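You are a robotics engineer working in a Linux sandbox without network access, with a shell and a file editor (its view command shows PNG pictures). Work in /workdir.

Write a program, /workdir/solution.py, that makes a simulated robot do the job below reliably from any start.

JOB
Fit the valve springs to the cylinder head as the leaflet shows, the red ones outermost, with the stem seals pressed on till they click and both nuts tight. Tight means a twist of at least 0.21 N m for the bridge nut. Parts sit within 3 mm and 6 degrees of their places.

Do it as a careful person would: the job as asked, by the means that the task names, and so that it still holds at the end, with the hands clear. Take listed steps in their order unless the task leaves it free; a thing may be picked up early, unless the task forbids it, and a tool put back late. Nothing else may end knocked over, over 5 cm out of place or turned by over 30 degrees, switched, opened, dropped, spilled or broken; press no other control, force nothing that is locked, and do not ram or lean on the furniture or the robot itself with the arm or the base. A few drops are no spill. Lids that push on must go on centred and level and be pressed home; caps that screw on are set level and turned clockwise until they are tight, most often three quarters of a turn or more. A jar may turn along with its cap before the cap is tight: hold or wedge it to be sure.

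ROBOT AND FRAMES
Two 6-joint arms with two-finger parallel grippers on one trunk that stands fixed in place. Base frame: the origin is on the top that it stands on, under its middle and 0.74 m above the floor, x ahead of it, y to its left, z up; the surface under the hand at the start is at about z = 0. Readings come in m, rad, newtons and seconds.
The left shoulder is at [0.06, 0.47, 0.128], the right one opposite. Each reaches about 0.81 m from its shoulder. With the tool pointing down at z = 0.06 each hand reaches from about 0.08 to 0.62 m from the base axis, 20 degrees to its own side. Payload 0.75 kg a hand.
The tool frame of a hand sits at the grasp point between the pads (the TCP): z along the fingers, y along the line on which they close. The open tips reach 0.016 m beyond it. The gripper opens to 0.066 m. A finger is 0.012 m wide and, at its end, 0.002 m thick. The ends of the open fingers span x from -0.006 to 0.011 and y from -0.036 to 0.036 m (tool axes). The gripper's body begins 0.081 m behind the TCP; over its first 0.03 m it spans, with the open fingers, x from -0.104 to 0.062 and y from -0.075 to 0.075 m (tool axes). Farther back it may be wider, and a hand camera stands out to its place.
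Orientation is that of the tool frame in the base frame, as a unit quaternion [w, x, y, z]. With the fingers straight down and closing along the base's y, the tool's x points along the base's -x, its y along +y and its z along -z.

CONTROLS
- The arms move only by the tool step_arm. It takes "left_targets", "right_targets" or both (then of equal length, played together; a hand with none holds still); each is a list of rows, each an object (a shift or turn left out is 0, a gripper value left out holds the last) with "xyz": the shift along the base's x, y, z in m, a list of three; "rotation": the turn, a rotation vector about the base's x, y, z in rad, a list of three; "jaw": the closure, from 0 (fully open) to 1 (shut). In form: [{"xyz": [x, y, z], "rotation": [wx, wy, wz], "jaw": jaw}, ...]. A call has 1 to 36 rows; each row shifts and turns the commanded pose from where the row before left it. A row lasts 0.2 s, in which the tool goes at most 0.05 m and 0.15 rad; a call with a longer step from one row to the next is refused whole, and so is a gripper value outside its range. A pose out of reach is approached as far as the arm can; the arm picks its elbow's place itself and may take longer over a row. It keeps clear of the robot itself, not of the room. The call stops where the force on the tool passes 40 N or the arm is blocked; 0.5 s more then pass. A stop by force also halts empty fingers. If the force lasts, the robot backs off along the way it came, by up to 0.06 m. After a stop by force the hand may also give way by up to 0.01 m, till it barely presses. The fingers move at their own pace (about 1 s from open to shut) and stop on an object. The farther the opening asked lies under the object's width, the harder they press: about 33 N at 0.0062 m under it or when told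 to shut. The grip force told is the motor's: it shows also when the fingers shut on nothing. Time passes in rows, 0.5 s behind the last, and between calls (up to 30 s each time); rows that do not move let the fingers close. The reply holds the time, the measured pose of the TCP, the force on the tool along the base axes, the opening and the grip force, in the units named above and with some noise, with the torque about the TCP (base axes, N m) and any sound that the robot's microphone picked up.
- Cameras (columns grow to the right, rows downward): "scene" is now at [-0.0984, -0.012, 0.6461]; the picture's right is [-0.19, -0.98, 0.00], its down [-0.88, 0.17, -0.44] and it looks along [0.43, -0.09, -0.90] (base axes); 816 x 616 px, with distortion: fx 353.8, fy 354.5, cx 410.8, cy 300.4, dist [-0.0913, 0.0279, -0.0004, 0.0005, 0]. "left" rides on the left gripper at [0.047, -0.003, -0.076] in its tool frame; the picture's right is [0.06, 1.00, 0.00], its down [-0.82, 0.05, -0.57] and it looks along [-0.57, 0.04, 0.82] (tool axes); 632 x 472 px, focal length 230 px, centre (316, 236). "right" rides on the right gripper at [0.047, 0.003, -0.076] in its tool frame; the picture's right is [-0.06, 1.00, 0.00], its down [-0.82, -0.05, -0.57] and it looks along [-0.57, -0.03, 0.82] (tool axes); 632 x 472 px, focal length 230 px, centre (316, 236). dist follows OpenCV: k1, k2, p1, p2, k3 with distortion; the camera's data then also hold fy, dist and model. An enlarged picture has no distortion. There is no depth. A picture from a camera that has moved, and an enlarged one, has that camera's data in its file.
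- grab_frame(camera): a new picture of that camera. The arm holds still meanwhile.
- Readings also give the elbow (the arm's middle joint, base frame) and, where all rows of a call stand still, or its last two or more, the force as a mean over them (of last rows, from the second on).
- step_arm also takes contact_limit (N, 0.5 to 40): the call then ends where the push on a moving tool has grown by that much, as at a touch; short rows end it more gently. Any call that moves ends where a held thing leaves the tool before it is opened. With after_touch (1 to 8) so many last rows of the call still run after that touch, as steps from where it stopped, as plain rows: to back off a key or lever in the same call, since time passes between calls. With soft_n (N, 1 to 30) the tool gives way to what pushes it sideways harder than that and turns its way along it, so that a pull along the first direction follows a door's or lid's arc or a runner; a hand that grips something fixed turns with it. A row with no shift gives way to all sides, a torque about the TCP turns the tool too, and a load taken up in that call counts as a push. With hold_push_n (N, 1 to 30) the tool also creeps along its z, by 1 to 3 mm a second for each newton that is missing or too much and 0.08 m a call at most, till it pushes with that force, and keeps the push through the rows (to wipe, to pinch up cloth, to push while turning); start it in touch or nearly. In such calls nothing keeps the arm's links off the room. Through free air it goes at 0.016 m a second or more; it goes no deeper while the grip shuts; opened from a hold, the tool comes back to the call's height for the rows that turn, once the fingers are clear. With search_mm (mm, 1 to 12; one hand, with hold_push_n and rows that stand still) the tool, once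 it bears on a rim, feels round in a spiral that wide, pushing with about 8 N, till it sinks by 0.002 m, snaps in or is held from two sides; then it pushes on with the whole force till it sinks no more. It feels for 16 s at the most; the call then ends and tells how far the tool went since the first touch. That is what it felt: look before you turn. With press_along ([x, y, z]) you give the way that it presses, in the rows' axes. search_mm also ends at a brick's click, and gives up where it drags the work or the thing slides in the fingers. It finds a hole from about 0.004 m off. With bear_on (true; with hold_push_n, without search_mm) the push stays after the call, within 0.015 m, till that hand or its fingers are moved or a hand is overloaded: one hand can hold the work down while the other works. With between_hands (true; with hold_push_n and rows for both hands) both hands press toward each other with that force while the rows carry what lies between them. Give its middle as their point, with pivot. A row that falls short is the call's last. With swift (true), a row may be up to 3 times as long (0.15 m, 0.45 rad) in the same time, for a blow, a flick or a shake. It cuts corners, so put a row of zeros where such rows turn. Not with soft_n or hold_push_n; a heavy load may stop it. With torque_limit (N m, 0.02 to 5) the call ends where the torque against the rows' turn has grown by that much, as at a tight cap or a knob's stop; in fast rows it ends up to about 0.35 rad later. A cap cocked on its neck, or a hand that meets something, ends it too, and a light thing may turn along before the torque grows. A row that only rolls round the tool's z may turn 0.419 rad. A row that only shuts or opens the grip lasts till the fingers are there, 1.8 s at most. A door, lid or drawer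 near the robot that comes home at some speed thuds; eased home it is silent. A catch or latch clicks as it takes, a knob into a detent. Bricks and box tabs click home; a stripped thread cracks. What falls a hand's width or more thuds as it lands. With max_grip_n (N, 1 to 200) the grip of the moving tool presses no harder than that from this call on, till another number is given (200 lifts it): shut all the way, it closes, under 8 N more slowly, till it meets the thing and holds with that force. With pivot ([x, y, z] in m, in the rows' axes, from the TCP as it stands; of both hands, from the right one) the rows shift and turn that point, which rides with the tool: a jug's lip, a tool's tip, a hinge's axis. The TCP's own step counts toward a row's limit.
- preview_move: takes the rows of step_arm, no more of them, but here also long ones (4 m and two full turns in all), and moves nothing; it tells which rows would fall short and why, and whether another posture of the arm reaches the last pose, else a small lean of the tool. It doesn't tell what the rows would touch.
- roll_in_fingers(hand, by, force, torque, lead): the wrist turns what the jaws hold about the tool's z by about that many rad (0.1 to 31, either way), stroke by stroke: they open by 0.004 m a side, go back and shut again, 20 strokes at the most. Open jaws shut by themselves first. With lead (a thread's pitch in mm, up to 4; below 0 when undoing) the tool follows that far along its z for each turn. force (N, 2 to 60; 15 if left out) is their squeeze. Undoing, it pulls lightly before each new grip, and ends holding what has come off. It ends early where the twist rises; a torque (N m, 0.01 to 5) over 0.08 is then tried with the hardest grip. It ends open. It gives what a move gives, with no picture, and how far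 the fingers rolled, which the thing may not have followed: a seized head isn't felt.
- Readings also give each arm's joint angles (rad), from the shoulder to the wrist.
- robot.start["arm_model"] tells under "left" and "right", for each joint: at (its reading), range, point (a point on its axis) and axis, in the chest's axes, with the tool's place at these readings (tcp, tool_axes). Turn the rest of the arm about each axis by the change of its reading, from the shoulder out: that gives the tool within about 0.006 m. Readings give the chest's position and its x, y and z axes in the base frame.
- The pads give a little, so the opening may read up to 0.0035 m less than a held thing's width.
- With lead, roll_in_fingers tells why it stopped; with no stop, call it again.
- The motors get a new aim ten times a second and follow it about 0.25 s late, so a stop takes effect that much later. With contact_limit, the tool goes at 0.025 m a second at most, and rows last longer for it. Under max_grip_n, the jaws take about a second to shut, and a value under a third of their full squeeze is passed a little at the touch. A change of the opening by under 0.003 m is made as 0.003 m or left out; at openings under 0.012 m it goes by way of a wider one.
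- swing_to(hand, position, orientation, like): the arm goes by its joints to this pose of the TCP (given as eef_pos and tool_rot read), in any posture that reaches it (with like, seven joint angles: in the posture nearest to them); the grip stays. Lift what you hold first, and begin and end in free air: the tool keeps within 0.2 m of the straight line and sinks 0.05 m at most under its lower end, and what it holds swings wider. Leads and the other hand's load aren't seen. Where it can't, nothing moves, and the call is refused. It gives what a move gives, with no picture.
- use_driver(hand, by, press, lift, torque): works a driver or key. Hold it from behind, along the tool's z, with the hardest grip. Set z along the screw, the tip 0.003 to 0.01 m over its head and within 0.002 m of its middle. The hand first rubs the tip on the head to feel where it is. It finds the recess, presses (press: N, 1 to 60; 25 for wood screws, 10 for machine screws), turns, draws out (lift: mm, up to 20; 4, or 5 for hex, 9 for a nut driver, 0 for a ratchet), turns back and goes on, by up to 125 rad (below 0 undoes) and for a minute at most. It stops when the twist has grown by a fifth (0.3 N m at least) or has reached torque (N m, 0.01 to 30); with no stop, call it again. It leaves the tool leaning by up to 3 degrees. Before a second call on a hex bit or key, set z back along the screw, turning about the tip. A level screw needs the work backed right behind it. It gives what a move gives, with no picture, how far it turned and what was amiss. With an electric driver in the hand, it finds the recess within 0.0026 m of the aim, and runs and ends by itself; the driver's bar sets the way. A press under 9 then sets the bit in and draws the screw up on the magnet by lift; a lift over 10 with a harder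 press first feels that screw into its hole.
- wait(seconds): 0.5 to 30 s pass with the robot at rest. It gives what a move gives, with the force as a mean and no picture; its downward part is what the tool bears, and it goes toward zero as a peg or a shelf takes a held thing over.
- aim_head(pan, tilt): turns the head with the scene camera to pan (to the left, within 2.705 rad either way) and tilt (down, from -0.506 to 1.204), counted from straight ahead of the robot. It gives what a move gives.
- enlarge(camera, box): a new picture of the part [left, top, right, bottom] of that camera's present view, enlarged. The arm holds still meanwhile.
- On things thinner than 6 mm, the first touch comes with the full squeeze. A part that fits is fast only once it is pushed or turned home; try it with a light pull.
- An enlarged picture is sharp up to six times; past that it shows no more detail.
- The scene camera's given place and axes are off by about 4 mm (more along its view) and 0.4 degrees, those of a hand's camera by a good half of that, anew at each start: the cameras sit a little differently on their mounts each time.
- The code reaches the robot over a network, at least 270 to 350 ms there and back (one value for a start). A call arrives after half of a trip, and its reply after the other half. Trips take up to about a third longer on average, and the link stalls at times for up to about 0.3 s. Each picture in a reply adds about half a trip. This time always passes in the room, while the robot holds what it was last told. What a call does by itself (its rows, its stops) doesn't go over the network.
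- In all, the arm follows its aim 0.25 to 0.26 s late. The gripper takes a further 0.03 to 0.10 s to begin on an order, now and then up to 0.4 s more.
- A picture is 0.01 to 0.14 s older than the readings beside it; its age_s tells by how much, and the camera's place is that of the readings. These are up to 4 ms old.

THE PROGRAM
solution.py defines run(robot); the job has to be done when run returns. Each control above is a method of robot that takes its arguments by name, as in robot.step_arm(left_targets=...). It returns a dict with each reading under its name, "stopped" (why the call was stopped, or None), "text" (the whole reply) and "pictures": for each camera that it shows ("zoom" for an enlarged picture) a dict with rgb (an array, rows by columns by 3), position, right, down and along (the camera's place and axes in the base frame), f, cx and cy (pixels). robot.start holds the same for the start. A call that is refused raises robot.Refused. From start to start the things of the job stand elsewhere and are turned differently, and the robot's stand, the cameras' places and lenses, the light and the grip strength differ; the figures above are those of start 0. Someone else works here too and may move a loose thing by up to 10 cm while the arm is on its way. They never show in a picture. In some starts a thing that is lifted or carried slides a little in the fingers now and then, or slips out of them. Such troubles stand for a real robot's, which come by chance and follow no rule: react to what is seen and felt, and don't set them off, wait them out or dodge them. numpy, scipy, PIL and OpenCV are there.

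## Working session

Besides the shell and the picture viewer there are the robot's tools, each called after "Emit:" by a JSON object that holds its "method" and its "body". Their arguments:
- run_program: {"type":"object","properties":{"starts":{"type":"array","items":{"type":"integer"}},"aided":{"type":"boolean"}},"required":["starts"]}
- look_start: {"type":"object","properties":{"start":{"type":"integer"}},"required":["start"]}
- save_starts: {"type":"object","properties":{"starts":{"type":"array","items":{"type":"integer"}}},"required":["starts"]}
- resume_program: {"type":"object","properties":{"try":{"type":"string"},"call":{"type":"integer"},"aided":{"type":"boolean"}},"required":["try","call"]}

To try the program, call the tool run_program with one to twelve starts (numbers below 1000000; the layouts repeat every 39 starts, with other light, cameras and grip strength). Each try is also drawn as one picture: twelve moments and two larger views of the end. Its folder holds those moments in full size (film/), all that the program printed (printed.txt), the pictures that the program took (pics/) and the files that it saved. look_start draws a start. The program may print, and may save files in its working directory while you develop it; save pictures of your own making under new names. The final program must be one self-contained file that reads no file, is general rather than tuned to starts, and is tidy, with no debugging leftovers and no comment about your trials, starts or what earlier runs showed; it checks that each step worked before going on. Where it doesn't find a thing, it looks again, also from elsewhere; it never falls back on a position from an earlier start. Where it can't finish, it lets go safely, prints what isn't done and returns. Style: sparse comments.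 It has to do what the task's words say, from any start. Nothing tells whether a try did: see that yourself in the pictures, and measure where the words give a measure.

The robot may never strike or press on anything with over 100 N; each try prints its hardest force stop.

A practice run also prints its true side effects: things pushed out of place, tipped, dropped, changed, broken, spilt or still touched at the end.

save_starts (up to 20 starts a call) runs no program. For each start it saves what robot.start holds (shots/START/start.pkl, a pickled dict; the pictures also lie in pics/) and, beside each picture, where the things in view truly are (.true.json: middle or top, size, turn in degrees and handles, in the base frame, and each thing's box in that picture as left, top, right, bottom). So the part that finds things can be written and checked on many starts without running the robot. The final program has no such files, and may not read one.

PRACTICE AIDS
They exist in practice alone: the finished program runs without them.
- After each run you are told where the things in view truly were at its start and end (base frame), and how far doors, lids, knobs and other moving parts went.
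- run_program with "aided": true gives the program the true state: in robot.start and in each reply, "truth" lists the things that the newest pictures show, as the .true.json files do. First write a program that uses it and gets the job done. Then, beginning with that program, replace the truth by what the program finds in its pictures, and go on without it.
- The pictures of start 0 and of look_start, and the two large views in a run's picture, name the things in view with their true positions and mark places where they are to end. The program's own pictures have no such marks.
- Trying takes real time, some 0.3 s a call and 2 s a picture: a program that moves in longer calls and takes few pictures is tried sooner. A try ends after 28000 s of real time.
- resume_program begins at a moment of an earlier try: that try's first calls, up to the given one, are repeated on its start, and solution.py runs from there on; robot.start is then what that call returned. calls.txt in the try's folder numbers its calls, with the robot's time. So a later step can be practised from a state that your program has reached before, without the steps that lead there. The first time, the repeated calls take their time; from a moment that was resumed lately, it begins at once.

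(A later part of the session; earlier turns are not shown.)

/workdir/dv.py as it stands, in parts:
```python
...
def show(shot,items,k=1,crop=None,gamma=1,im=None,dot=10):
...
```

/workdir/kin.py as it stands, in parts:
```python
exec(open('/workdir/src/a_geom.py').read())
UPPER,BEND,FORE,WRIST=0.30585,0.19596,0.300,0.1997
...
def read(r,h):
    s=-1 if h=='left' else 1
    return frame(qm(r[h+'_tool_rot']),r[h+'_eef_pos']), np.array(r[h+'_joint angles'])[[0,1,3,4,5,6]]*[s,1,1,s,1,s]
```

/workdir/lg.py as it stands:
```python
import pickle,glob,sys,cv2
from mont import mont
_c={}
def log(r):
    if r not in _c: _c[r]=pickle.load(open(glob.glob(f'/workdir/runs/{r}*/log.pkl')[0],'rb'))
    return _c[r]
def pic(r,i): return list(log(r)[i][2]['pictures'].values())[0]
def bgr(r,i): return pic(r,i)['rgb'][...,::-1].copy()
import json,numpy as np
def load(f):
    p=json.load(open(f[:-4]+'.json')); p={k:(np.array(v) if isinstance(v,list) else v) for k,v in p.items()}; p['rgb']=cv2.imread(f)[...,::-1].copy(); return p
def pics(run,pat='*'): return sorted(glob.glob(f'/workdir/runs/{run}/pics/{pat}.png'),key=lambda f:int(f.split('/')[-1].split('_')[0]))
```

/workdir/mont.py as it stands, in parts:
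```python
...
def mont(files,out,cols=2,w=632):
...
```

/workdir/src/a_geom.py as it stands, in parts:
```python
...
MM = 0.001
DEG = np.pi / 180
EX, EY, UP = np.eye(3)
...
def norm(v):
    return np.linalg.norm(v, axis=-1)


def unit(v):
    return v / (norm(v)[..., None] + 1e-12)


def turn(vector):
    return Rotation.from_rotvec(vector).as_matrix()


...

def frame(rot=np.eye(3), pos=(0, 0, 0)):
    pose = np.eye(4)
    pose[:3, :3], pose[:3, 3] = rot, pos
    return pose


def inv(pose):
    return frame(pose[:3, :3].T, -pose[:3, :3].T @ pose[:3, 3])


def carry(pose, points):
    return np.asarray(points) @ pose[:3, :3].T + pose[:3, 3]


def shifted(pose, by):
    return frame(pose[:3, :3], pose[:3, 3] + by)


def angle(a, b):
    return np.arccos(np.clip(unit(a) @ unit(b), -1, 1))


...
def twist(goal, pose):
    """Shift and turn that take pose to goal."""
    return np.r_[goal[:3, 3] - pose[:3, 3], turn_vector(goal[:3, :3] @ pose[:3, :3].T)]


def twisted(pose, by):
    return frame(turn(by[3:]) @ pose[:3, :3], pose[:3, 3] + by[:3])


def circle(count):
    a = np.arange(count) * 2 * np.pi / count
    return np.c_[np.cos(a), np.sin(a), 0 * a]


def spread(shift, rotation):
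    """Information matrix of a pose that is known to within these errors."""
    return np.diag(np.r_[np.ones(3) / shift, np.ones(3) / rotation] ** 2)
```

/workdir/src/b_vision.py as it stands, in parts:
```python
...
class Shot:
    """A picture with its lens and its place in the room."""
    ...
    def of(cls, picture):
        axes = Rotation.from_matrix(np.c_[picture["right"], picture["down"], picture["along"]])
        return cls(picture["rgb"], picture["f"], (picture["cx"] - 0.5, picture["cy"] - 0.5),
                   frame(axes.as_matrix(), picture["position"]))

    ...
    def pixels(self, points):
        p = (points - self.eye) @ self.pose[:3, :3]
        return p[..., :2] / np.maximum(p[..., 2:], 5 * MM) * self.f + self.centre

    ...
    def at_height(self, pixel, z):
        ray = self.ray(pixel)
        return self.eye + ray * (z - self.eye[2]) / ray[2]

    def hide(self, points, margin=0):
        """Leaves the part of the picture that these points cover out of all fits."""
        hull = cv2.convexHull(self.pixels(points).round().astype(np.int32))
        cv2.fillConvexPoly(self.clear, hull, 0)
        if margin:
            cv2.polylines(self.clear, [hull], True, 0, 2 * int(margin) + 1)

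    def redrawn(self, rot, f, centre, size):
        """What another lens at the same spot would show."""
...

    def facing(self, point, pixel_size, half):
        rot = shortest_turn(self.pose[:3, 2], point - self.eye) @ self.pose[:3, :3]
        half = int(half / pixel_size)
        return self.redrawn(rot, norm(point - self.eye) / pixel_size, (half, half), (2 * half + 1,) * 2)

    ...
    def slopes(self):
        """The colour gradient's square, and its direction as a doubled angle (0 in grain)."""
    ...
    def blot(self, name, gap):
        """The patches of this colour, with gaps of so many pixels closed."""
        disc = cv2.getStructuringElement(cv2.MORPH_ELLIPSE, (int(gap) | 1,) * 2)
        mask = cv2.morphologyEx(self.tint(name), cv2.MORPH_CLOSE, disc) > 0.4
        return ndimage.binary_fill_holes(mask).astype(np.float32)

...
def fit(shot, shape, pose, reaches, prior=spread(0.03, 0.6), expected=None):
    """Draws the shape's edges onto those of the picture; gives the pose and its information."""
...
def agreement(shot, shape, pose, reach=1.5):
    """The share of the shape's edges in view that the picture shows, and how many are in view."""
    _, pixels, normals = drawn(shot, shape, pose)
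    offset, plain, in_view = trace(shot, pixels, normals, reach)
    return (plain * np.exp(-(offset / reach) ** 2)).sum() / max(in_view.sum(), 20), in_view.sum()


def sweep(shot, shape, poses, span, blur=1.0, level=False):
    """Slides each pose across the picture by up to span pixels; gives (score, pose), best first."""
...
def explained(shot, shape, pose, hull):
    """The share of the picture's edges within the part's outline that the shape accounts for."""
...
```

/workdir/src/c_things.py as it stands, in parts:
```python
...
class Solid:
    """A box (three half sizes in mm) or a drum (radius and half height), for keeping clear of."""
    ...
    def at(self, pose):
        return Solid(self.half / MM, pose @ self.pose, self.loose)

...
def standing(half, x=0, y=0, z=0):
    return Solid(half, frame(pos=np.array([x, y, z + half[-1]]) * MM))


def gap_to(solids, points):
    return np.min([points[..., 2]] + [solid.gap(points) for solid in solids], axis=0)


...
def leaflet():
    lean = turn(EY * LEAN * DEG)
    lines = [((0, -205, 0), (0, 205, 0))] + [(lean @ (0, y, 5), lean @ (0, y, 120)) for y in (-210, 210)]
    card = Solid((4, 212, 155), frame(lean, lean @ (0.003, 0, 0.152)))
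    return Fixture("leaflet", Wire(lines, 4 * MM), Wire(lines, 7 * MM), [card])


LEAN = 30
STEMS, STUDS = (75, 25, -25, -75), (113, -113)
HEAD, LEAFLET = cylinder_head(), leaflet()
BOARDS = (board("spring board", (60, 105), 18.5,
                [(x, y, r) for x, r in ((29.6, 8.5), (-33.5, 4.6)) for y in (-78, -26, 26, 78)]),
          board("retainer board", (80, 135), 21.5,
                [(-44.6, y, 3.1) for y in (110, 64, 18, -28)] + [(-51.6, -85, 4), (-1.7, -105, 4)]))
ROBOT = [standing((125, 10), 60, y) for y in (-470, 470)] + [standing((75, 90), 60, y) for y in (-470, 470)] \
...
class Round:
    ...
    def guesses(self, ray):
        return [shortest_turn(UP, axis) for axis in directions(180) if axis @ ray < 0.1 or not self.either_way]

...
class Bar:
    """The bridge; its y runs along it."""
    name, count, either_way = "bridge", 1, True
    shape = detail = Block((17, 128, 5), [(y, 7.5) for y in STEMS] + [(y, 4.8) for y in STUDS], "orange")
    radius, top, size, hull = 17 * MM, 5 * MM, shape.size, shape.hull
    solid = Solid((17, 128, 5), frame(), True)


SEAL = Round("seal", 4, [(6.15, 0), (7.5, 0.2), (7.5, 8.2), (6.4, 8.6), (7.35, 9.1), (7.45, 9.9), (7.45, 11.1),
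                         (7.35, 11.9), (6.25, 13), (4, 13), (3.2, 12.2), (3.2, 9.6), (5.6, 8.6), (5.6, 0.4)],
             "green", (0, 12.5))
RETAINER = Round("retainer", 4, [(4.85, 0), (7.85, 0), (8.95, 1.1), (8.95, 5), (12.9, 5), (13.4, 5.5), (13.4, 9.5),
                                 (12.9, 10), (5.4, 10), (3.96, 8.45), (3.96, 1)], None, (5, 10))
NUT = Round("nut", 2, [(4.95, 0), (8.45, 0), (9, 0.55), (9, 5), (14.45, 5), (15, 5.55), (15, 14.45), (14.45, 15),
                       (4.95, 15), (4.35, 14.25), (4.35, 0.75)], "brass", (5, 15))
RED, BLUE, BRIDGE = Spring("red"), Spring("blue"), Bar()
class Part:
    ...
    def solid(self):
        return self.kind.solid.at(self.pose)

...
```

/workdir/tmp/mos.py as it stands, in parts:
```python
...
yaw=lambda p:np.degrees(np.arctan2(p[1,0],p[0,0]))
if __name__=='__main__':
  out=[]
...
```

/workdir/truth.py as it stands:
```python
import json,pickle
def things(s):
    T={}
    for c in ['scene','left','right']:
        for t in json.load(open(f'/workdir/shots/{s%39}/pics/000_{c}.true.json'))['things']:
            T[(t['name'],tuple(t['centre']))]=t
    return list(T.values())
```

View /workdir/tmp/m.png

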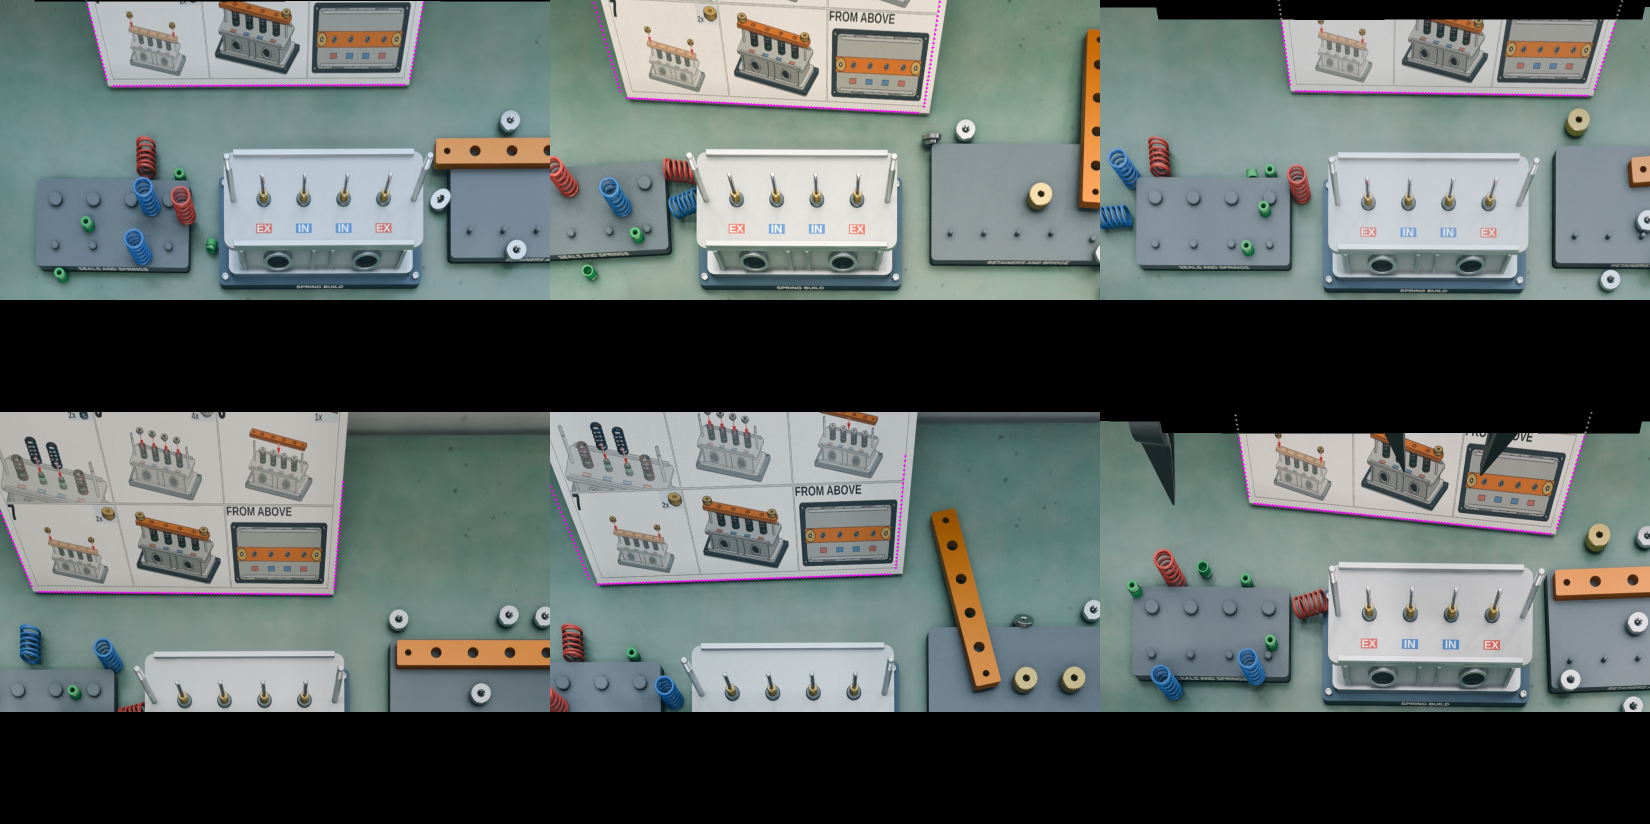

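```bash
cd /workdir; ./py - <<'E'
import pickle,numpy as np,kin
np.set_printoptions(precision=4,suppress=True,linewidth=200)
E=[];C=[];M=[]
for s in range(39):
    r=pickle.load(open(f'shots/{s}/start.pkl','rb'))
    for h in ('left','right'):
        T,q=kin.read(r,h); E.append(kin.twist(kin.fk(h,q),T)); p=r['pictures'][h]; M.append(abs(kin.carry(kin.inv(T),p['position'])))
    C.append(np.r_[r['chest position'],r['chest axes'][0],r['arm_model']['left']['joints'][1]['point'] if 'joints' in r['arm_model']['left'] else 0,r['pictures']['scene']['position'],r['pictures']['scene']['f'],r['pictures']['left']['f']])
print(np.abs(E).max(0)); print(np.min(C,0),np.max(C,0)); print(np.min(M,0),np.max(M,0)); print(str(r['arm_model']['left'])[:900]); print(r.keys()); print(r['left_tool_rot'],r['left_joint angles'],r['pictures']['left']['position'],r['pictures']['left']['right'])
E
```

```text
[0.0005 0.0005 0.0008 0.0029 0.003  0.0037]
[ -0.0003  -0.0002   0.1278   1.      -0.0004   0.       0.      -0.0994  -0.0208   0.6447 344.     230.3   ] [  0.0003   0.0003   0.1281   1.       0.       0.       0.      -0.0811   0.0069   0.6653 473.1    230.3   ]
[0.0459 0.0018 0.0743] [0.0486 0.0039 0.0762]
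{'at': [0.64926, -0.08849, 0.0, 1.37514, 0.00052, 1.87291, 0.64472], 'range': [[-3.05433, 3.05433], [-1.81514, 1.22173], [0.0, 0.0], [0.03491, 3.10669], [-3.05433, 3.05433], [-1.8326, 2.19911], [-3.05433, 3.05433]], 'point': [[0.06, 0.47, -0.048], [0.06, 0.47, 0.0], [0.06, 0.47, 0.0], [0.0861, 0.4501, 0.3041], [0.2391, 0.3341, 0.3602], [0.3155, 0.276, 0.3882], [0.314, 0.2771, 0.2835]], 'axis': [[0.0, 0.0, -1.0], [0.6047, 0.7965, 0.0], [0.0, 0.0, 0.0], [0.6047, 0.7965, 0.0], [-0.7646, 0.5804, -0.2802], [0.6048, 0.7964, -0.0005], [0.0147, -0.0106, 0.9998]], 'slides': [False, False, False, False, False, False, False], 'tcp': [0.3127, 0.2781, 0.1885], 'tool_axes': [[-0.9999, 0.0039, 0.0139], [0.0041, 0.9999, 0.0105], [-0.0139, 0.0106, -0.9998]]}
dict_keys(['stopped', 'text', 'clock', 'left_eef_pos', 'left_tool_rot', 'left_wrist_force', 'left_torque', 'left_grip_width', 'left_grip_force', 'left_joint angles', 'left_elbow', 'right_eef_pos', 'right_tool_rot', 'right_wrist_force', 'right_torque', 'right_grip_width', 'right_grip_force', 'right_joint angles', 'right_elbow', 'chest position', 'chest axes', 'head pan, tilt', 'pictures', 'arm_model'])
[-0.007, 0.002, 1.0, 0.005] [0.649, -0.089, 0.0, 1.375, 0.0, 1.873, 0.644] [0.2666 0.275  0.393 ] [-0.056   0.9984  0.0113]
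```

```bash
cd /workdir; sed -i 's/^LEAN = 30$//; s/lean = turn(EY \* LEAN \* DEG)/lean = turn(EY * 27 * DEG)/; s/lines = \[((0, -205, 0), (0, 205, 0))\]/lines = [((0, -205, 3), (0, 205, 3))]/; s/lean @ (0, y, 5), lean @ (0, y, 120)/lean @ (-1.4, y, 8), lean @ (-1.4, y, 120)/; s/Solid((4, 212, 155)/Solid((6, 222, 155)/' src/c_things.py
python3 - <<'E'
p='/workdir/src/c_things.py'; s=open(p).read().replace('\n\n\n\nSTEMS','\n\n\nSTEMS')
s=s.replace('''    solid = Solid((17, 128, 5), frame(), True)
''','''    solid = Solid((17, 128, 5), frame(), True)

    def sharpened(self, view, pose):
        return pose

    def alike(self, a, b):
        return norm(twist(a, b)[3:]) < 10 * DEG
''')
open(p,'w').write(s)
p='/workdir/src/a_geom.py'; s=open(p).read()
s=s.replace('''def frame(rot=np.eye(3), pos=(0, 0, 0)):
    pose = np.eye(4)
    pose[:3, :3], pose[:3, 3] = rot, pos
    return pose


def inv(pose):
    return frame(pose[:3, :3].T, -pose[:3, :3].T @ pose[:3, 3])


def carry(pose, points):
    return np.asarray(points) @ pose[:3, :3].T + pose[:3, 3]


def shifted(pose, by):
    return frame(pose[:3, :3], pose[:3, 3] + by)
''','''def about(axis, angles):
    return turn(np.multiply.outer(angles, axis))


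def frame(rot=np.eye(3), pos=(0, 0, 0)):
    pose = np.zeros(np.broadcast_shapes(np.shape(rot)[:-2], np.shape(pos)[:-1]) + (4, 4))
    pose[..., :3, :3], pose[..., :3, 3], pose[..., 3, 3] = rot, pos, 1
    return pose


def inv(pose):
    return np.linalg.inv(pose)


def carry(pose, points):
    if pose.ndim > 2:
        return points @ pose[:, :3, :3].swapaxes(1, 2) + pose[:, None, :3, 3]
    return np.asarray(points) @ pose[:3, :3].T + pose[:3, 3]


def shifted(pose, by):
    return frame(pose[..., :3, :3], pose[..., :3, 3] + by)


def heading(pose):
    return np.arctan2(pose[1, 0], pose[0, 0])
''')
open(p,'w').write(s)
E
cat > src/d_chart.py <<'E'


# ---------------------------------------------------------------- where things and cameras truly are

SHOULDER = {"left": np.array([0.06, 0.47, 0.128]), "right": np.array([0.06, -0.47, 0.128])}
UPPER_ARM, UPPER_BEND, FOREARM, HAND = 0.30585, 0.19596, 0.3, 0.1997


def forward(side, joints):
    q = np.moveaxis(joints, -1, 0)
    upper = about(UP, q[0]) @ about(EY, q[1] + UPPER_BEND)
    fore = about(UP, q[0]) @ about(EY, q[1] + q[2])
    tool = fore @ about(UP, q[3]) @ about(EY, q[4]) @ about(UP, q[5])
    return frame(tool, SHOULDER[side] + upper[..., 2] * UPPER_ARM + fore[..., 2] * FOREARM + tool[..., 2] * HAND)


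def backward(side, pose):
    """Joint angles with the elbow up; out of reach the arm is stretched."""
    x, y, z = np.moveaxis(pose[..., :3, 3] - pose[..., :3, 2] * HAND - SHOULDER[side], -1, 0)
    elbow = np.arccos(((x * x + y * y + z * z - UPPER_ARM ** 2 - FOREARM ** 2) / (2 * UPPER_ARM * FOREARM)).clip(-1, 1))
    lean = np.arctan2(np.hypot(x, y), z) - np.arctan2(FOREARM * np.sin(elbow), UPPER_ARM + FOREARM * np.cos(elbow))
    swing = np.arctan2(y, x)
    w = about(EY, -lean - elbow) @ about(UP, -swing) @ pose[..., :3, :3]
    return np.stack([swing, lean - UPPER_BEND, elbow + UPPER_BEND, np.arctan2(w[..., 1, 2], w[..., 0, 2]),
                     np.arccos(w[..., 2, 2].clip(-1, 1)), np.arctan2(w[..., 2, 1], -w[..., 2, 0])], -1)


class Chart:
    """One running estimate of the joints' offsets, the scene camera's error and the fixtures' places."""

    def __init__(self):
        offsets = np.array([1, 1, 1, 2, 2, 3]) * DEG
        doubts = {"left": offsets, "right": offsets, "scene": np.repeat((6 * MM, 0.4 * DEG), 3)}
        doubts.update({fixture: (0.03, 0.03, 0.1) for fixture in (HEAD, LEAFLET) + BOARDS})
        ends = np.cumsum([len(doubt) for doubt in doubts.values()])
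        self.slots = {key: slice(end - len(doubt), end) for (key, doubt), end in zip(doubts.items(), ends)}
        self.doubt = np.diag(np.concatenate(list(doubts.values())) ** 2)
        self.state = np.zeros(len(self.doubt))
        self.known = []

    def __getitem__(self, key):
        return self.state[self.slots[key]]

    def place(self, fixture):
        x, y, yaw = self[fixture]
        return frame(turn(UP * yaw), (x, y, fixture.height))

    def enter(self, fixture, pose):
        slot = self.slots[fixture]
        self.state[slot] = *pose[:2, 3], heading(pose)
        self.doubt[slot], self.doubt[:, slot] = 0, 0
        self.doubt[slot, slot] = np.diag([0.03, 0.03, 0.1]) ** 2
        self.known += [fixture] * (fixture not in self.known)

    def solids(self):
        return ROBOT + [solid.at(self.place(fixture)) for fixture in self.known for solid in fixture.solids]

    def learn(self, fixture, camera, seen, information):
        """Takes in a sighting; camera() gives the camera's pose under the present estimate."""
        relative, start = inv(camera()) @ seen, self.state.copy()
        noise = inv(information + spread(0.05, 0.5)) + inv(spread(0.5 * MM, 0.003))

        def miss(state):
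            self.state = state
            return twist(camera() @ relative, self.place(fixture))

        state = start
        for _ in range(2):
            error = miss(state)
            slope = np.transpose([(miss(state + 1e-6 * step) - error) / 1e-6 for step in np.eye(len(state))])
            gain = self.doubt @ slope.T @ inv(slope @ self.doubt @ slope.T + noise)
            state = start - gain @ (error + slope @ (start - state))
        self.state, self.doubt = state, self.doubt - gain @ slope @ self.doubt
        self.doubt = (self.doubt + self.doubt.T) / 2

    def loosen(self, side):
        slot = self.slots[side]
        self.doubt[slot, slot] += np.diag([0.5, 0.7, 0.7, 1, 1, 1]) ** 2 * 1e-6


# ---------------------------------------------------------------- finding things

LEVEL = np.diag(1 / np.array([0.03, 0.03, 1e-4, 1e-4, 1e-4, 0.2]) ** 2)


def from_above(shots, pixel_size):
    """Joins pictures from one spot into a view straight down on the table."""
    eye, total, weight = shots[0].eye, 0, 1e-3
    size = int(1.36 / pixel_size), int(0.7 / pixel_size)
    centre = (0.68 - eye[1]) / pixel_size, (0.68 - eye[0]) / pixel_size
    for shot in shots:
        view = shot.redrawn(np.c_[-EY, -EX, -UP], eye[2] / pixel_size, centre, size)
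        share = np.minimum(cv2.distanceTransform(view.clear, cv2.DIST_L2, 3), 60)[..., None]
        total, weight = total + view.rgb * share, weight + share
    view.rgb = (total / weight).astype(np.uint8)
    view.clear = cv2.erode((weight[..., 0] > 0.5).astype(np.uint8), np.ones((9, 9)))
    return view


def locate(view, fixture, around, span):
    """A fixture's place in a view from above, and how well it agrees."""
    coarse, fine = view.scaled(2.2 * MM), view.scaled(0.8 * MM)
    poses = [frame(turn(UP * a * DEG), (*around, fixture.height)) for a in range(-30, 31, 2)]
    found = []
    for _, pose in sweep(coarse, fixture.rough, poses, int(span / 0.0022), 0.8, True)[:3]:
        poses = [pose @ frame(turn(UP * a * DEG)) for a in (-1, 0, 1)]
        pose = sweep(fine, fixture.shape, poses, 14, 1.0, True)[0][1]
        pose, _ = fit(fine, fixture.shape, pose, (4, 3, 2), LEVEL)
        found.append((agreement(fine, fixture.shape, pose, 2)[0], pose))
    return max(found, key=lambda item: item[0])


def recognise(shot, kind, poses, span, tries=8):
    """The part that best explains the picture, starting from these poses and up to span beside them."""
    middle = np.mean([pose[:3, 3] for pose in poses], 0)
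    native = norm(middle - shot.eye) * (unit(middle - shot.eye) @ shot.pose[:3, 2]) ** 1.5 / shot.f
    pixel = min(kind.size / 24, 1.2 * MM)
    view = shot.facing(middle, pixel, span + 1.3 * kind.size)
    tried, found = [], []
    for _, pose in sweep(view, kind.shape, poses, int(span / pixel)):
        if any(kind.alike(pose, other) and norm(view.pixels(pose[:3, 3]) - view.pixels(other[:3, 3])) < 8
               for other in tried):
            continue
        tried.append(pose)
        pose, _ = fit(view, kind.shape, pose, (3, 2, 1.5), spread(0.01, 0.25))
        close = shot.facing(pose[:3, 3], max(kind.radius / 60, 0.7 * native), 1.3 * kind.size)
        pose, _ = fit(close, kind.detail, kind.sharpened(view, pose), (6, 4, 3, 2, 1.5), spread(0.01, 0.25))
        merit = agreement(close, kind.detail, pose)[0] + explained(close, kind.detail, pose, kind.hull)
        found.append(Part(kind, pose, merit))
        if len(tried) >= tries:
            break
    return max(found, key=lambda part: part.merit)


def rested(part, solids, shifts, doubt):
    """The shift, of those given, that best lets the part lie on what is there."""
    gaps = gap_to(solids, part.hull + shifts[:, None]).min(1)
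    return shifts[((gaps / (0.5 * MM)) ** 2 + (norm(shifts) / doubt) ** 2).argmin()]


def spots(view, kind):
    """Where in the view a part of this kind may lie: by its colour, or by edges that run all ways."""
    scale = view.f / view.eye[2]
    if kind.shape.tint:
        mark, least = cv2.GaussianBlur(view.blot(kind.shape.tint, 7), (0, 0), 0.6 * kind.radius * scale), 0.25
    else:
        ways = view.slopes[..., 1:] * view.clear[..., None]
        both = cv2.GaussianBlur(np.dstack([norm(ways), ways]), (0, 0), 0.7 * kind.radius * scale)
        mark, least = both[..., 0] - norm(both[..., 1:]), 0.1
    return np.array(np.unravel_index(mark.argmax(), mark.shape)[::-1]) if mark.max() > least else None


def lying_about(view, kind, solids, count):
    """Up to count parts of this kind in a view from above; each is then left out of the view."""
    found, coarse = [], view.scaled(1.2 * MM)
    for _ in range(count + 5):
        pixel = spots(coarse, kind)
        if pixel is None or sum(part.merit > SURE for part in found) >= count:
            break
        ray = coarse.ray(pixel)
        point = next(p for p in (coarse.at_height(pixel, z * MM) for z in range(150, -1, -2))
                     if gap_to(solids, p) < kind.top + 2 * MM)
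        part = recognise(view, kind, [frame(rot, point) for rot in kind.guesses(ray)], 0.016, 5)
        along = np.arange(-40, 41)[:, None] * MM * unit(part.middle - view.eye)
        part.pose = shifted(part.pose, rested(part, solids, along, 5 * MM))
        found.append(part)
        coarse.hide(point + circle(12) * kind.radius)
        if part.merit > LIKELY:
            coarse.hide(part.hull, 2)
    found = [part for part in sorted(found, key=lambda part: -part.merit)[:count]]
    for part in found:
        view.hide(part.hull)
    return found


SURE, LIKELY = 0.95, 0.7
E
python3 - <<'E'
p='/workdir/src/b_vision.py'; s=open(p).read()
s=s.replace('''    def facing(self''','''    def scaled(self, pixel_size):
        k = self.eye[2] / pixel_size / self.f
        return self.redrawn(self.pose[:3, :3], self.f * k, self.centre * k,
                            (int(self.rgb.shape[1] * k), int(self.rgb.shape[0] * k)))

    def facing(self''')
open(p,'w').write(s)
E
cat > tmp/surv.py <<'E'
from dv import *
from truth import things
def prep(s,run='011'):
    ch=Chart(); v=from_above([Shot.of(load(f)) for f in pics(f'{run}_start{s}','*zoom')],0.5*MM); told=v.pose
    cam=lambda:twisted(told,ch['scene']); o=''
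    for fx,around in ((HEAD,(0.28,0)),(BOARDS[0],(0.3,0.29)),(BOARDS[1],(0.3,-0.32)),(LEAFLET,(0.48,0))):
        a,p=locate(v,fx,around,0.16); ch.enter(fx,p)
        if fx is not LEAFLET:
            f=v.scaled(0.7*MM); p,info=fit(f,fx.shape,p,(3,2,1.5,1.5),spread(0.01,0.008)); ch.learn(fx,cam,p,info); v.pose=cam()
        o+=' %s %.2f'%(fx.name[:4],a)
    return ch,v,o
if __name__=='__main__':
  ims=[]
  for s in map(int,sys.argv[1:]):
    t=time.time(); ch,v,o=prep(s); print(s,o,ch[HEAD],ch['scene']*np.repeat((1e3,57.3),3),round(time.time()-t,1)); solids=ch.solids()
    for so in ROBOT+[x.at(ch.place(f)) for f in (HEAD,LEAFLET) for x in f.solids]: v.hide(so.corners)
    T=things(s); al=[]
    for kind in (RED,BLUE,SEAL,NUT,RETAINER):
        t=time.time(); ps=lying_about(v,kind,solids,kind.count); o=''; al+=ps
        for p in ps:
            tt=min((x for x in T if all(w in x['name'] for w in kind.name.split())),key=lambda x:norm(x['centre']-p.middle))
            tilt=angle(p.pose[:3,2],UP)/DEG; d=abs(tilt-tt['tilt']); d=min(d,abs(180-tilt-tt['tilt'])) if kind.either_way else d
            o+=' (%.2f %2.0fmm %+.0fz %d%s)'%(p.merit,norm((tt['centre']-p.middle)[:2])*1e3,(p.middle-tt['centre'])[2]*1e3,tt['tilt'],'' if d<12 else '!%d'%tilt)
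        print('  ',kind.name[:4],round(time.time()-t,1),o)
E
./py tmp/surv.py 1 2 3 4
```

```text
1  head 0.74 spri 0.71 reta 0.59 leaf 0.98 [ 0.331 -0.047  0.005] [-0.08  -0.055  4.377  0.02   0.111 -0.001] 3.2
   red  1.9  (1.30  6mm +0z 0) (0.99  4mm +3z 90)
   blue 1.9  (1.31  6mm +0z 0) (1.18  5mm +0z 0)
   seal 2.5  (1.41  5mm -0z 0) (1.37  5mm +0z 0) (1.30  6mm +13z 0) (1.15  5mm +1z 90)
   nut 1.9  (1.14 167mm +6z 0!52) (1.14 216mm +6z 0!52)
   reta 2.2  (1.47  7mm -0z 28) (1.46  9mm +0z 0) (1.46  8mm -0z 0) (1.45  8mm -0z 0)
2  head 0.65 spri 0.75 reta 0.69 leaf 0.98 [ 0.326 -0.055 -0.009] [ 0.189 -0.059 -3.644 -0.01   0.217 -0.   ] 3.0
   red  1.9  (0.94  2mm +4z 68!37) (0.94  7mm +3z 90)
   blue 1.6  (1.28  6mm +0z 0) (0.96 18mm +9z 90!51)
   seal 1.8  (1.45  6mm -0z 0) (1.45  7mm +0z 0) (1.42  6mm -0z 0) (1.35  6mm -0z 0)
   nut 1.3  (1.07 368mm +1z 61!134) (1.01 326mm +1z 61!135)
   reta 1.5  (1.49  5mm +1z 0) (1.49  4mm +0z 0) (1.49  6mm +0z 0) (1.35  4mm +1z 31)
3  head 0.79 spri 0.73 reta 0.70 leaf 0.97 [ 0.274 -0.     0.001] [ 0.018 -0.2   -2.12   0.258  0.06  -0.003] 2.9
   red  1.8  (1.35  2mm +0z 0) (0.95 25mm +46z 67!39)
   blue 1.9  (1.26  1mm -0z 0) (1.15  1mm -0z 90)
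   seal 2.0  (1.50  2mm -0z 0) (1.49  2mm +0z 0) (1.37  2mm +0z 0) (1.21  2mm +1z 90)
   nut 2.6  (1.10 79mm -15z 0!57) (1.04 106mm +8z 0!122)
   reta 1.5  (1.53  1mm -0z 0) (1.51  1mm -0z 0) (1.49  1mm -0z 0) (1.44  2mm +1z 32)
4  head 0.80 spri 0.71 reta 0.71 leaf 0.97 [ 0.331  0.048 -0.003] [-0.121  0.018 -0.343 -0.06  -0.135  0.001] 3.2
   red  1.7  (1.21  7mm -0z 0) (0.81 85mm +109z 90!41)
   blue 1.7  (1.23 18mm -15z 0) (0.90 57mm +83z 67)
   seal 2.0  (1.45  6mm -0z 180) (1.43  7mm -0z 0) (1.41  7mm +0z 0) (1.41  6mm -0z 0)
   nut 2.8  (0.83 386mm -10z 0!42) (0.83 386mm -10z 0!42)
   reta 1.8  (1.49  4mm -0z 0) (1.45  5mm -0z 0) (1.24 377mm +10z 60!73) (1.08  5mm +0z 60)
```

```bash
cd /workdir; python3 - <<'E'
p='/workdir/src/d_chart.py'; s=open(p).read()
a=s.index('def spots('); 
s=s[:a]+'''def spot(view, kind):
    """Where in the view a part of this kind most likely lies: by its colour and by edges that run all ways."""
    blur = 0.7 * kind.radius * view.f / view.eye[2]
    ways = view.slopes[..., 1:] * view.clear[..., None]
    both = cv2.GaussianBlur(np.dstack([norm(ways), ways]), (0, 0), blur)
    mark = both[..., 0] - norm(both[..., 1:])
    if kind.shape.tint:
        mark *= cv2.GaussianBlur(view.blot(kind.shape.tint, 7), (0, 0), blur)
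    return np.array(np.unravel_index(mark.argmax(), mark.shape)[::-1]) if mark.max() > 0.03 else None


def lying_about(view, coarse, kind, solids, count):
    """Up to count parts of this kind in a view from above; each is then left out of the coarse view."""
    found, rest = [], copy.copy(coarse)
    rest.clear = coarse.clear.copy()
    for _ in range(count + 5):
        pixel = spot(rest, kind)
        if pixel is None or sum(part.merit > SURE for part in found) >= count:
            break
        point = next(p for p in (rest.at_height(pixel, z * MM) for z in range(150, -1, -2))
                     if gap_to(solids, p) < kind.top + 2 * MM)
        part = recognise(view, kind, [frame(rot, point) for rot in kind.guesses(rest.ray(pixel))], 0.016, 5)
        along = np.arange(-40, 41)[:, None] * MM * unit(part.middle - view.eye)
        part.pose = shifted(part.pose, rested(part, solids, along, 5 * MM))
        rest.hide(point + circle(12) * kind.radius)
        if part.merit > LIKELY and all(norm(part.middle - other.middle) > kind.top for other in found):
            found.append(part)
            rest.hide(part.hull, 2)
    found = sorted(found, key=lambda part: -part.merit)[:count]
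    for part in found:
        coarse.hide(part.hull, 2)
    return found


SURE, LIKELY = 0.95, 0.7
'''
s=s.replace('''+ explained(close, kind.detail, pose, kind.hull)
''','''+ explained(close, kind.detail, pose, kind.hull)
        merit += 0.5 * (filled(view, kind.shape, pose) - 1) if kind.shape.tint else 0
''')
open(p,'w').write(s)
p='/workdir/src/b_vision.py'; s=open(p).read()
s+='''

def filled(shot, shape, pose):
    """How far the shape's outline and the patch of its colour are the same."""
    outside = copy.copy(shot)
    outside.clear = np.ones_like(shot.clear)
    outside.hide(carry(pose, shape.hull))
    inside, blot = (1 - outside.clear) * shot.clear, shot.blot(shape.tint, 7)
    near = cv2.dilate(inside, np.ones((9, 9)))
    return (blot * inside).sum() / (np.maximum(blot * near, inside).sum() + 1e-6)
'''
open(p,'w').write(s)
p='/workdir/tmp/surv.py'; s=open(p).read()
s=s.replace('''    for so in ROBOT+[x.at(ch.place(f)) for f in (HEAD,LEAFLET) for x in f.solids]: v.hide(so.corners)
''','''    c=v.scaled(1.2*MM); v.hide(standing((62,125,7),z=-10).at(ch.place(HEAD)).corners)
    for so in ROBOT+[x.at(ch.place(f)) for f in (HEAD,LEAFLET) for x in f.solids]: c.hide(so.corners)
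''').replace('lying_about(v,kind','lying_about(v,c,kind').replace('''            o+=' (%.2f''','''            if d>12 or norm(tt['centre']-p.middle)>0.012: ims.append(show(v.facing(p.middle,0.3*MM,0.04),[(kind.detail,p.pose)],2,dot=14))
            if d>12 or norm(tt['centre']-p.middle)>0.012 or p.merit<1: o+=' (%.2f''').replace("print('  ',kind.name[:4],round(time.time()-t,1),o)","if o or len(ps)<kind.count: print('  ',kind.name[:4],len(ps),round(time.time()-t,1),o)")
s+='''  if ims: mont(ims,'tmp/m.png',5,380)
'''
open(p,'w').write(s)
E
./py tmp/surv.py 1 2 3 4 6 7 10 11
```

```text
1  head 0.74 spri 0.71 reta 0.59 leaf 0.98 [ 0.331 -0.047  0.005] [-0.08  -0.055  4.377  0.02   0.111 -0.001] 3.0
   seal 4 2.6  (1.05  6mm +14z 0)
   nut 2 3.1  (0.97 118mm +5z 0!53) (0.95 167mm +5z 0!52)
2  head 0.65 spri 0.75 reta 0.69 leaf 0.98 [ 0.326 -0.055 -0.009] [ 0.189 -0.059 -3.644 -0.01   0.217 -0.   ] 3.5
   red  2 2.0  (0.85  9mm +10z 90!21)
   blue 2 1.9  (0.85 15mm +17z 90!31)
3  head 0.79 spri 0.73 reta 0.70 leaf 0.97 [ 0.274 -0.     0.001] [ 0.018 -0.2   -2.12   0.258  0.06  -0.003] 3.1
   red  2 1.8  (0.87 25mm +45z 67!40)
   nut 2 3.1  (0.80 141mm -8z 0!62) (0.75 397mm -11z 0!39)
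4  head 0.80 spri 0.71 reta 0.71 leaf 0.97 [ 0.331  0.048 -0.003] [-0.121  0.018 -0.343 -0.06  -0.135  0.001] 2.9
   red  1 2.9 
   blue 2 2.0  (1.16 18mm -15z 0) (0.81 30mm +48z 67!47)
   nut 2 3.1  (0.86 65mm +6z 0!58)
   reta 4 1.5  (1.24 377mm +10z 60!73)
6  head 0.82 spri 0.80 reta 0.69 leaf 0.96 [ 0.275 -0.048  0.005] [-0.129  0.038 -1.481 -0.07  -0.185  0.001] 3.1
   blue 2 1.9  (0.96  2mm +2z 90)
   seal 4 2.5  (1.09 13mm +14z 0)
   nut 2 2.2  (0.97 214mm -7z 0!128)
   reta 4 1.7  (1.12 339mm -1z 37)
7  head 0.78 spri 0.78 reta 0.72 leaf 0.98 [ 0.323 -0.054 -0.004] [ 0.045  0.007  1.556 -0.085  0.173  0.   ] 3.1
   red  2 2.0  (0.91  6mm +2z 90)
   blue 2 1.9  (0.99  5mm +3z 0!23)
   seal 4 2.1  (0.93 14mm +13z 0) (0.76 15mm +16z 92!130)
   nut 2 2.0  (0.99 110mm +20z 0!59) (0.98 134mm +5z 0!55)
   reta 4 1.5  (1.15 66mm +16z 0)
10  head 0.79 spri 0.79 reta 0.70 leaf 0.82 [0.225 0.052 0.004] [-0.551  0.062  0.826 -0.003 -0.523  0.005] 3.1
   red  2 1.8  (0.79 41mm +71z 66!28)
   nut 2 2.9  (1.07 185mm +20z 180!58)
11  head 0.74 spri 0.73 reta 0.75 leaf 0.78 [0.225 0.052 0.007] [ 0.047  0.116 -4.381 -0.158  0.015  0.002] 3.1
   red  2 2.0  (0.91  3mm +1z 90)
   nut 2 3.1  (0.86 54mm +3z 0!27)
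   reta 4 1.5  (1.24 331mm +4z 0!41)
```

View /workdir/tmp/m.png

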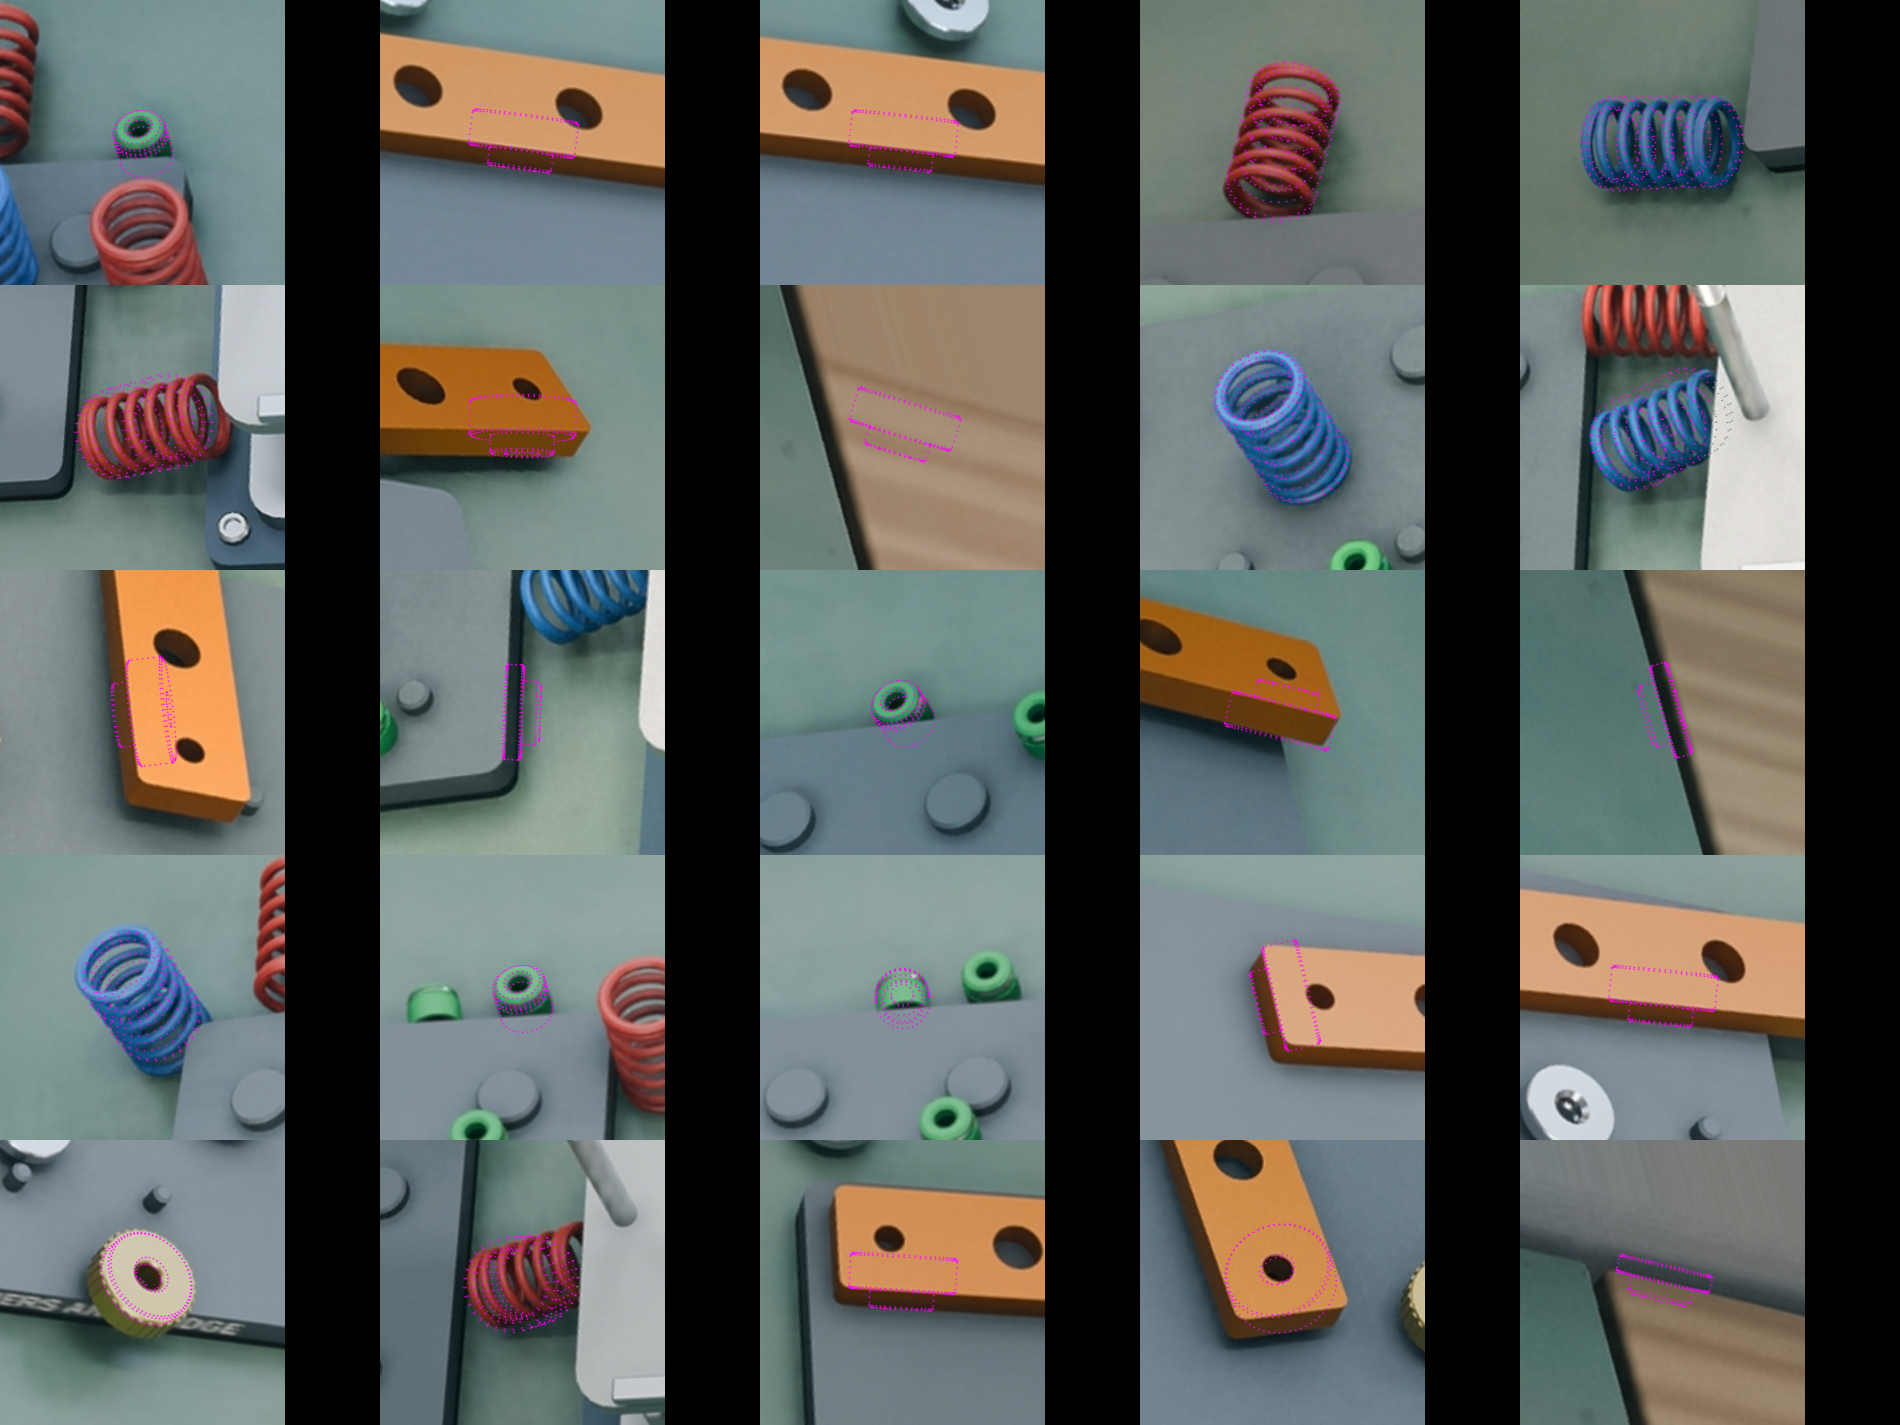

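```bash
cd /workdir; ./py - <<'E'
from dv import *
fs=[f for f in pics('005_start0','*') if 104<=int(f.split('/')[-1].split('_')[0])<=160]
print([f.split('/')[-1][:-4] for f in fs])
mont([fs[i] for i in range(0,len(fs),max(1,len(fs)//12))][:12],'tmp/m.png',4,440)
E
```

```text
['104_zoom', '108_zoom', '113_zoom', '118_zoom', '123_right', '124_zoom', '128_right', '129_zoom', '133_right', '134_zoom', '137_right', '138_zoom', '142_right', '143_zoom', '146_right', '147_zoom', '151_right', '152_zoom', '156_right', '157_zoom', '160_right']
```

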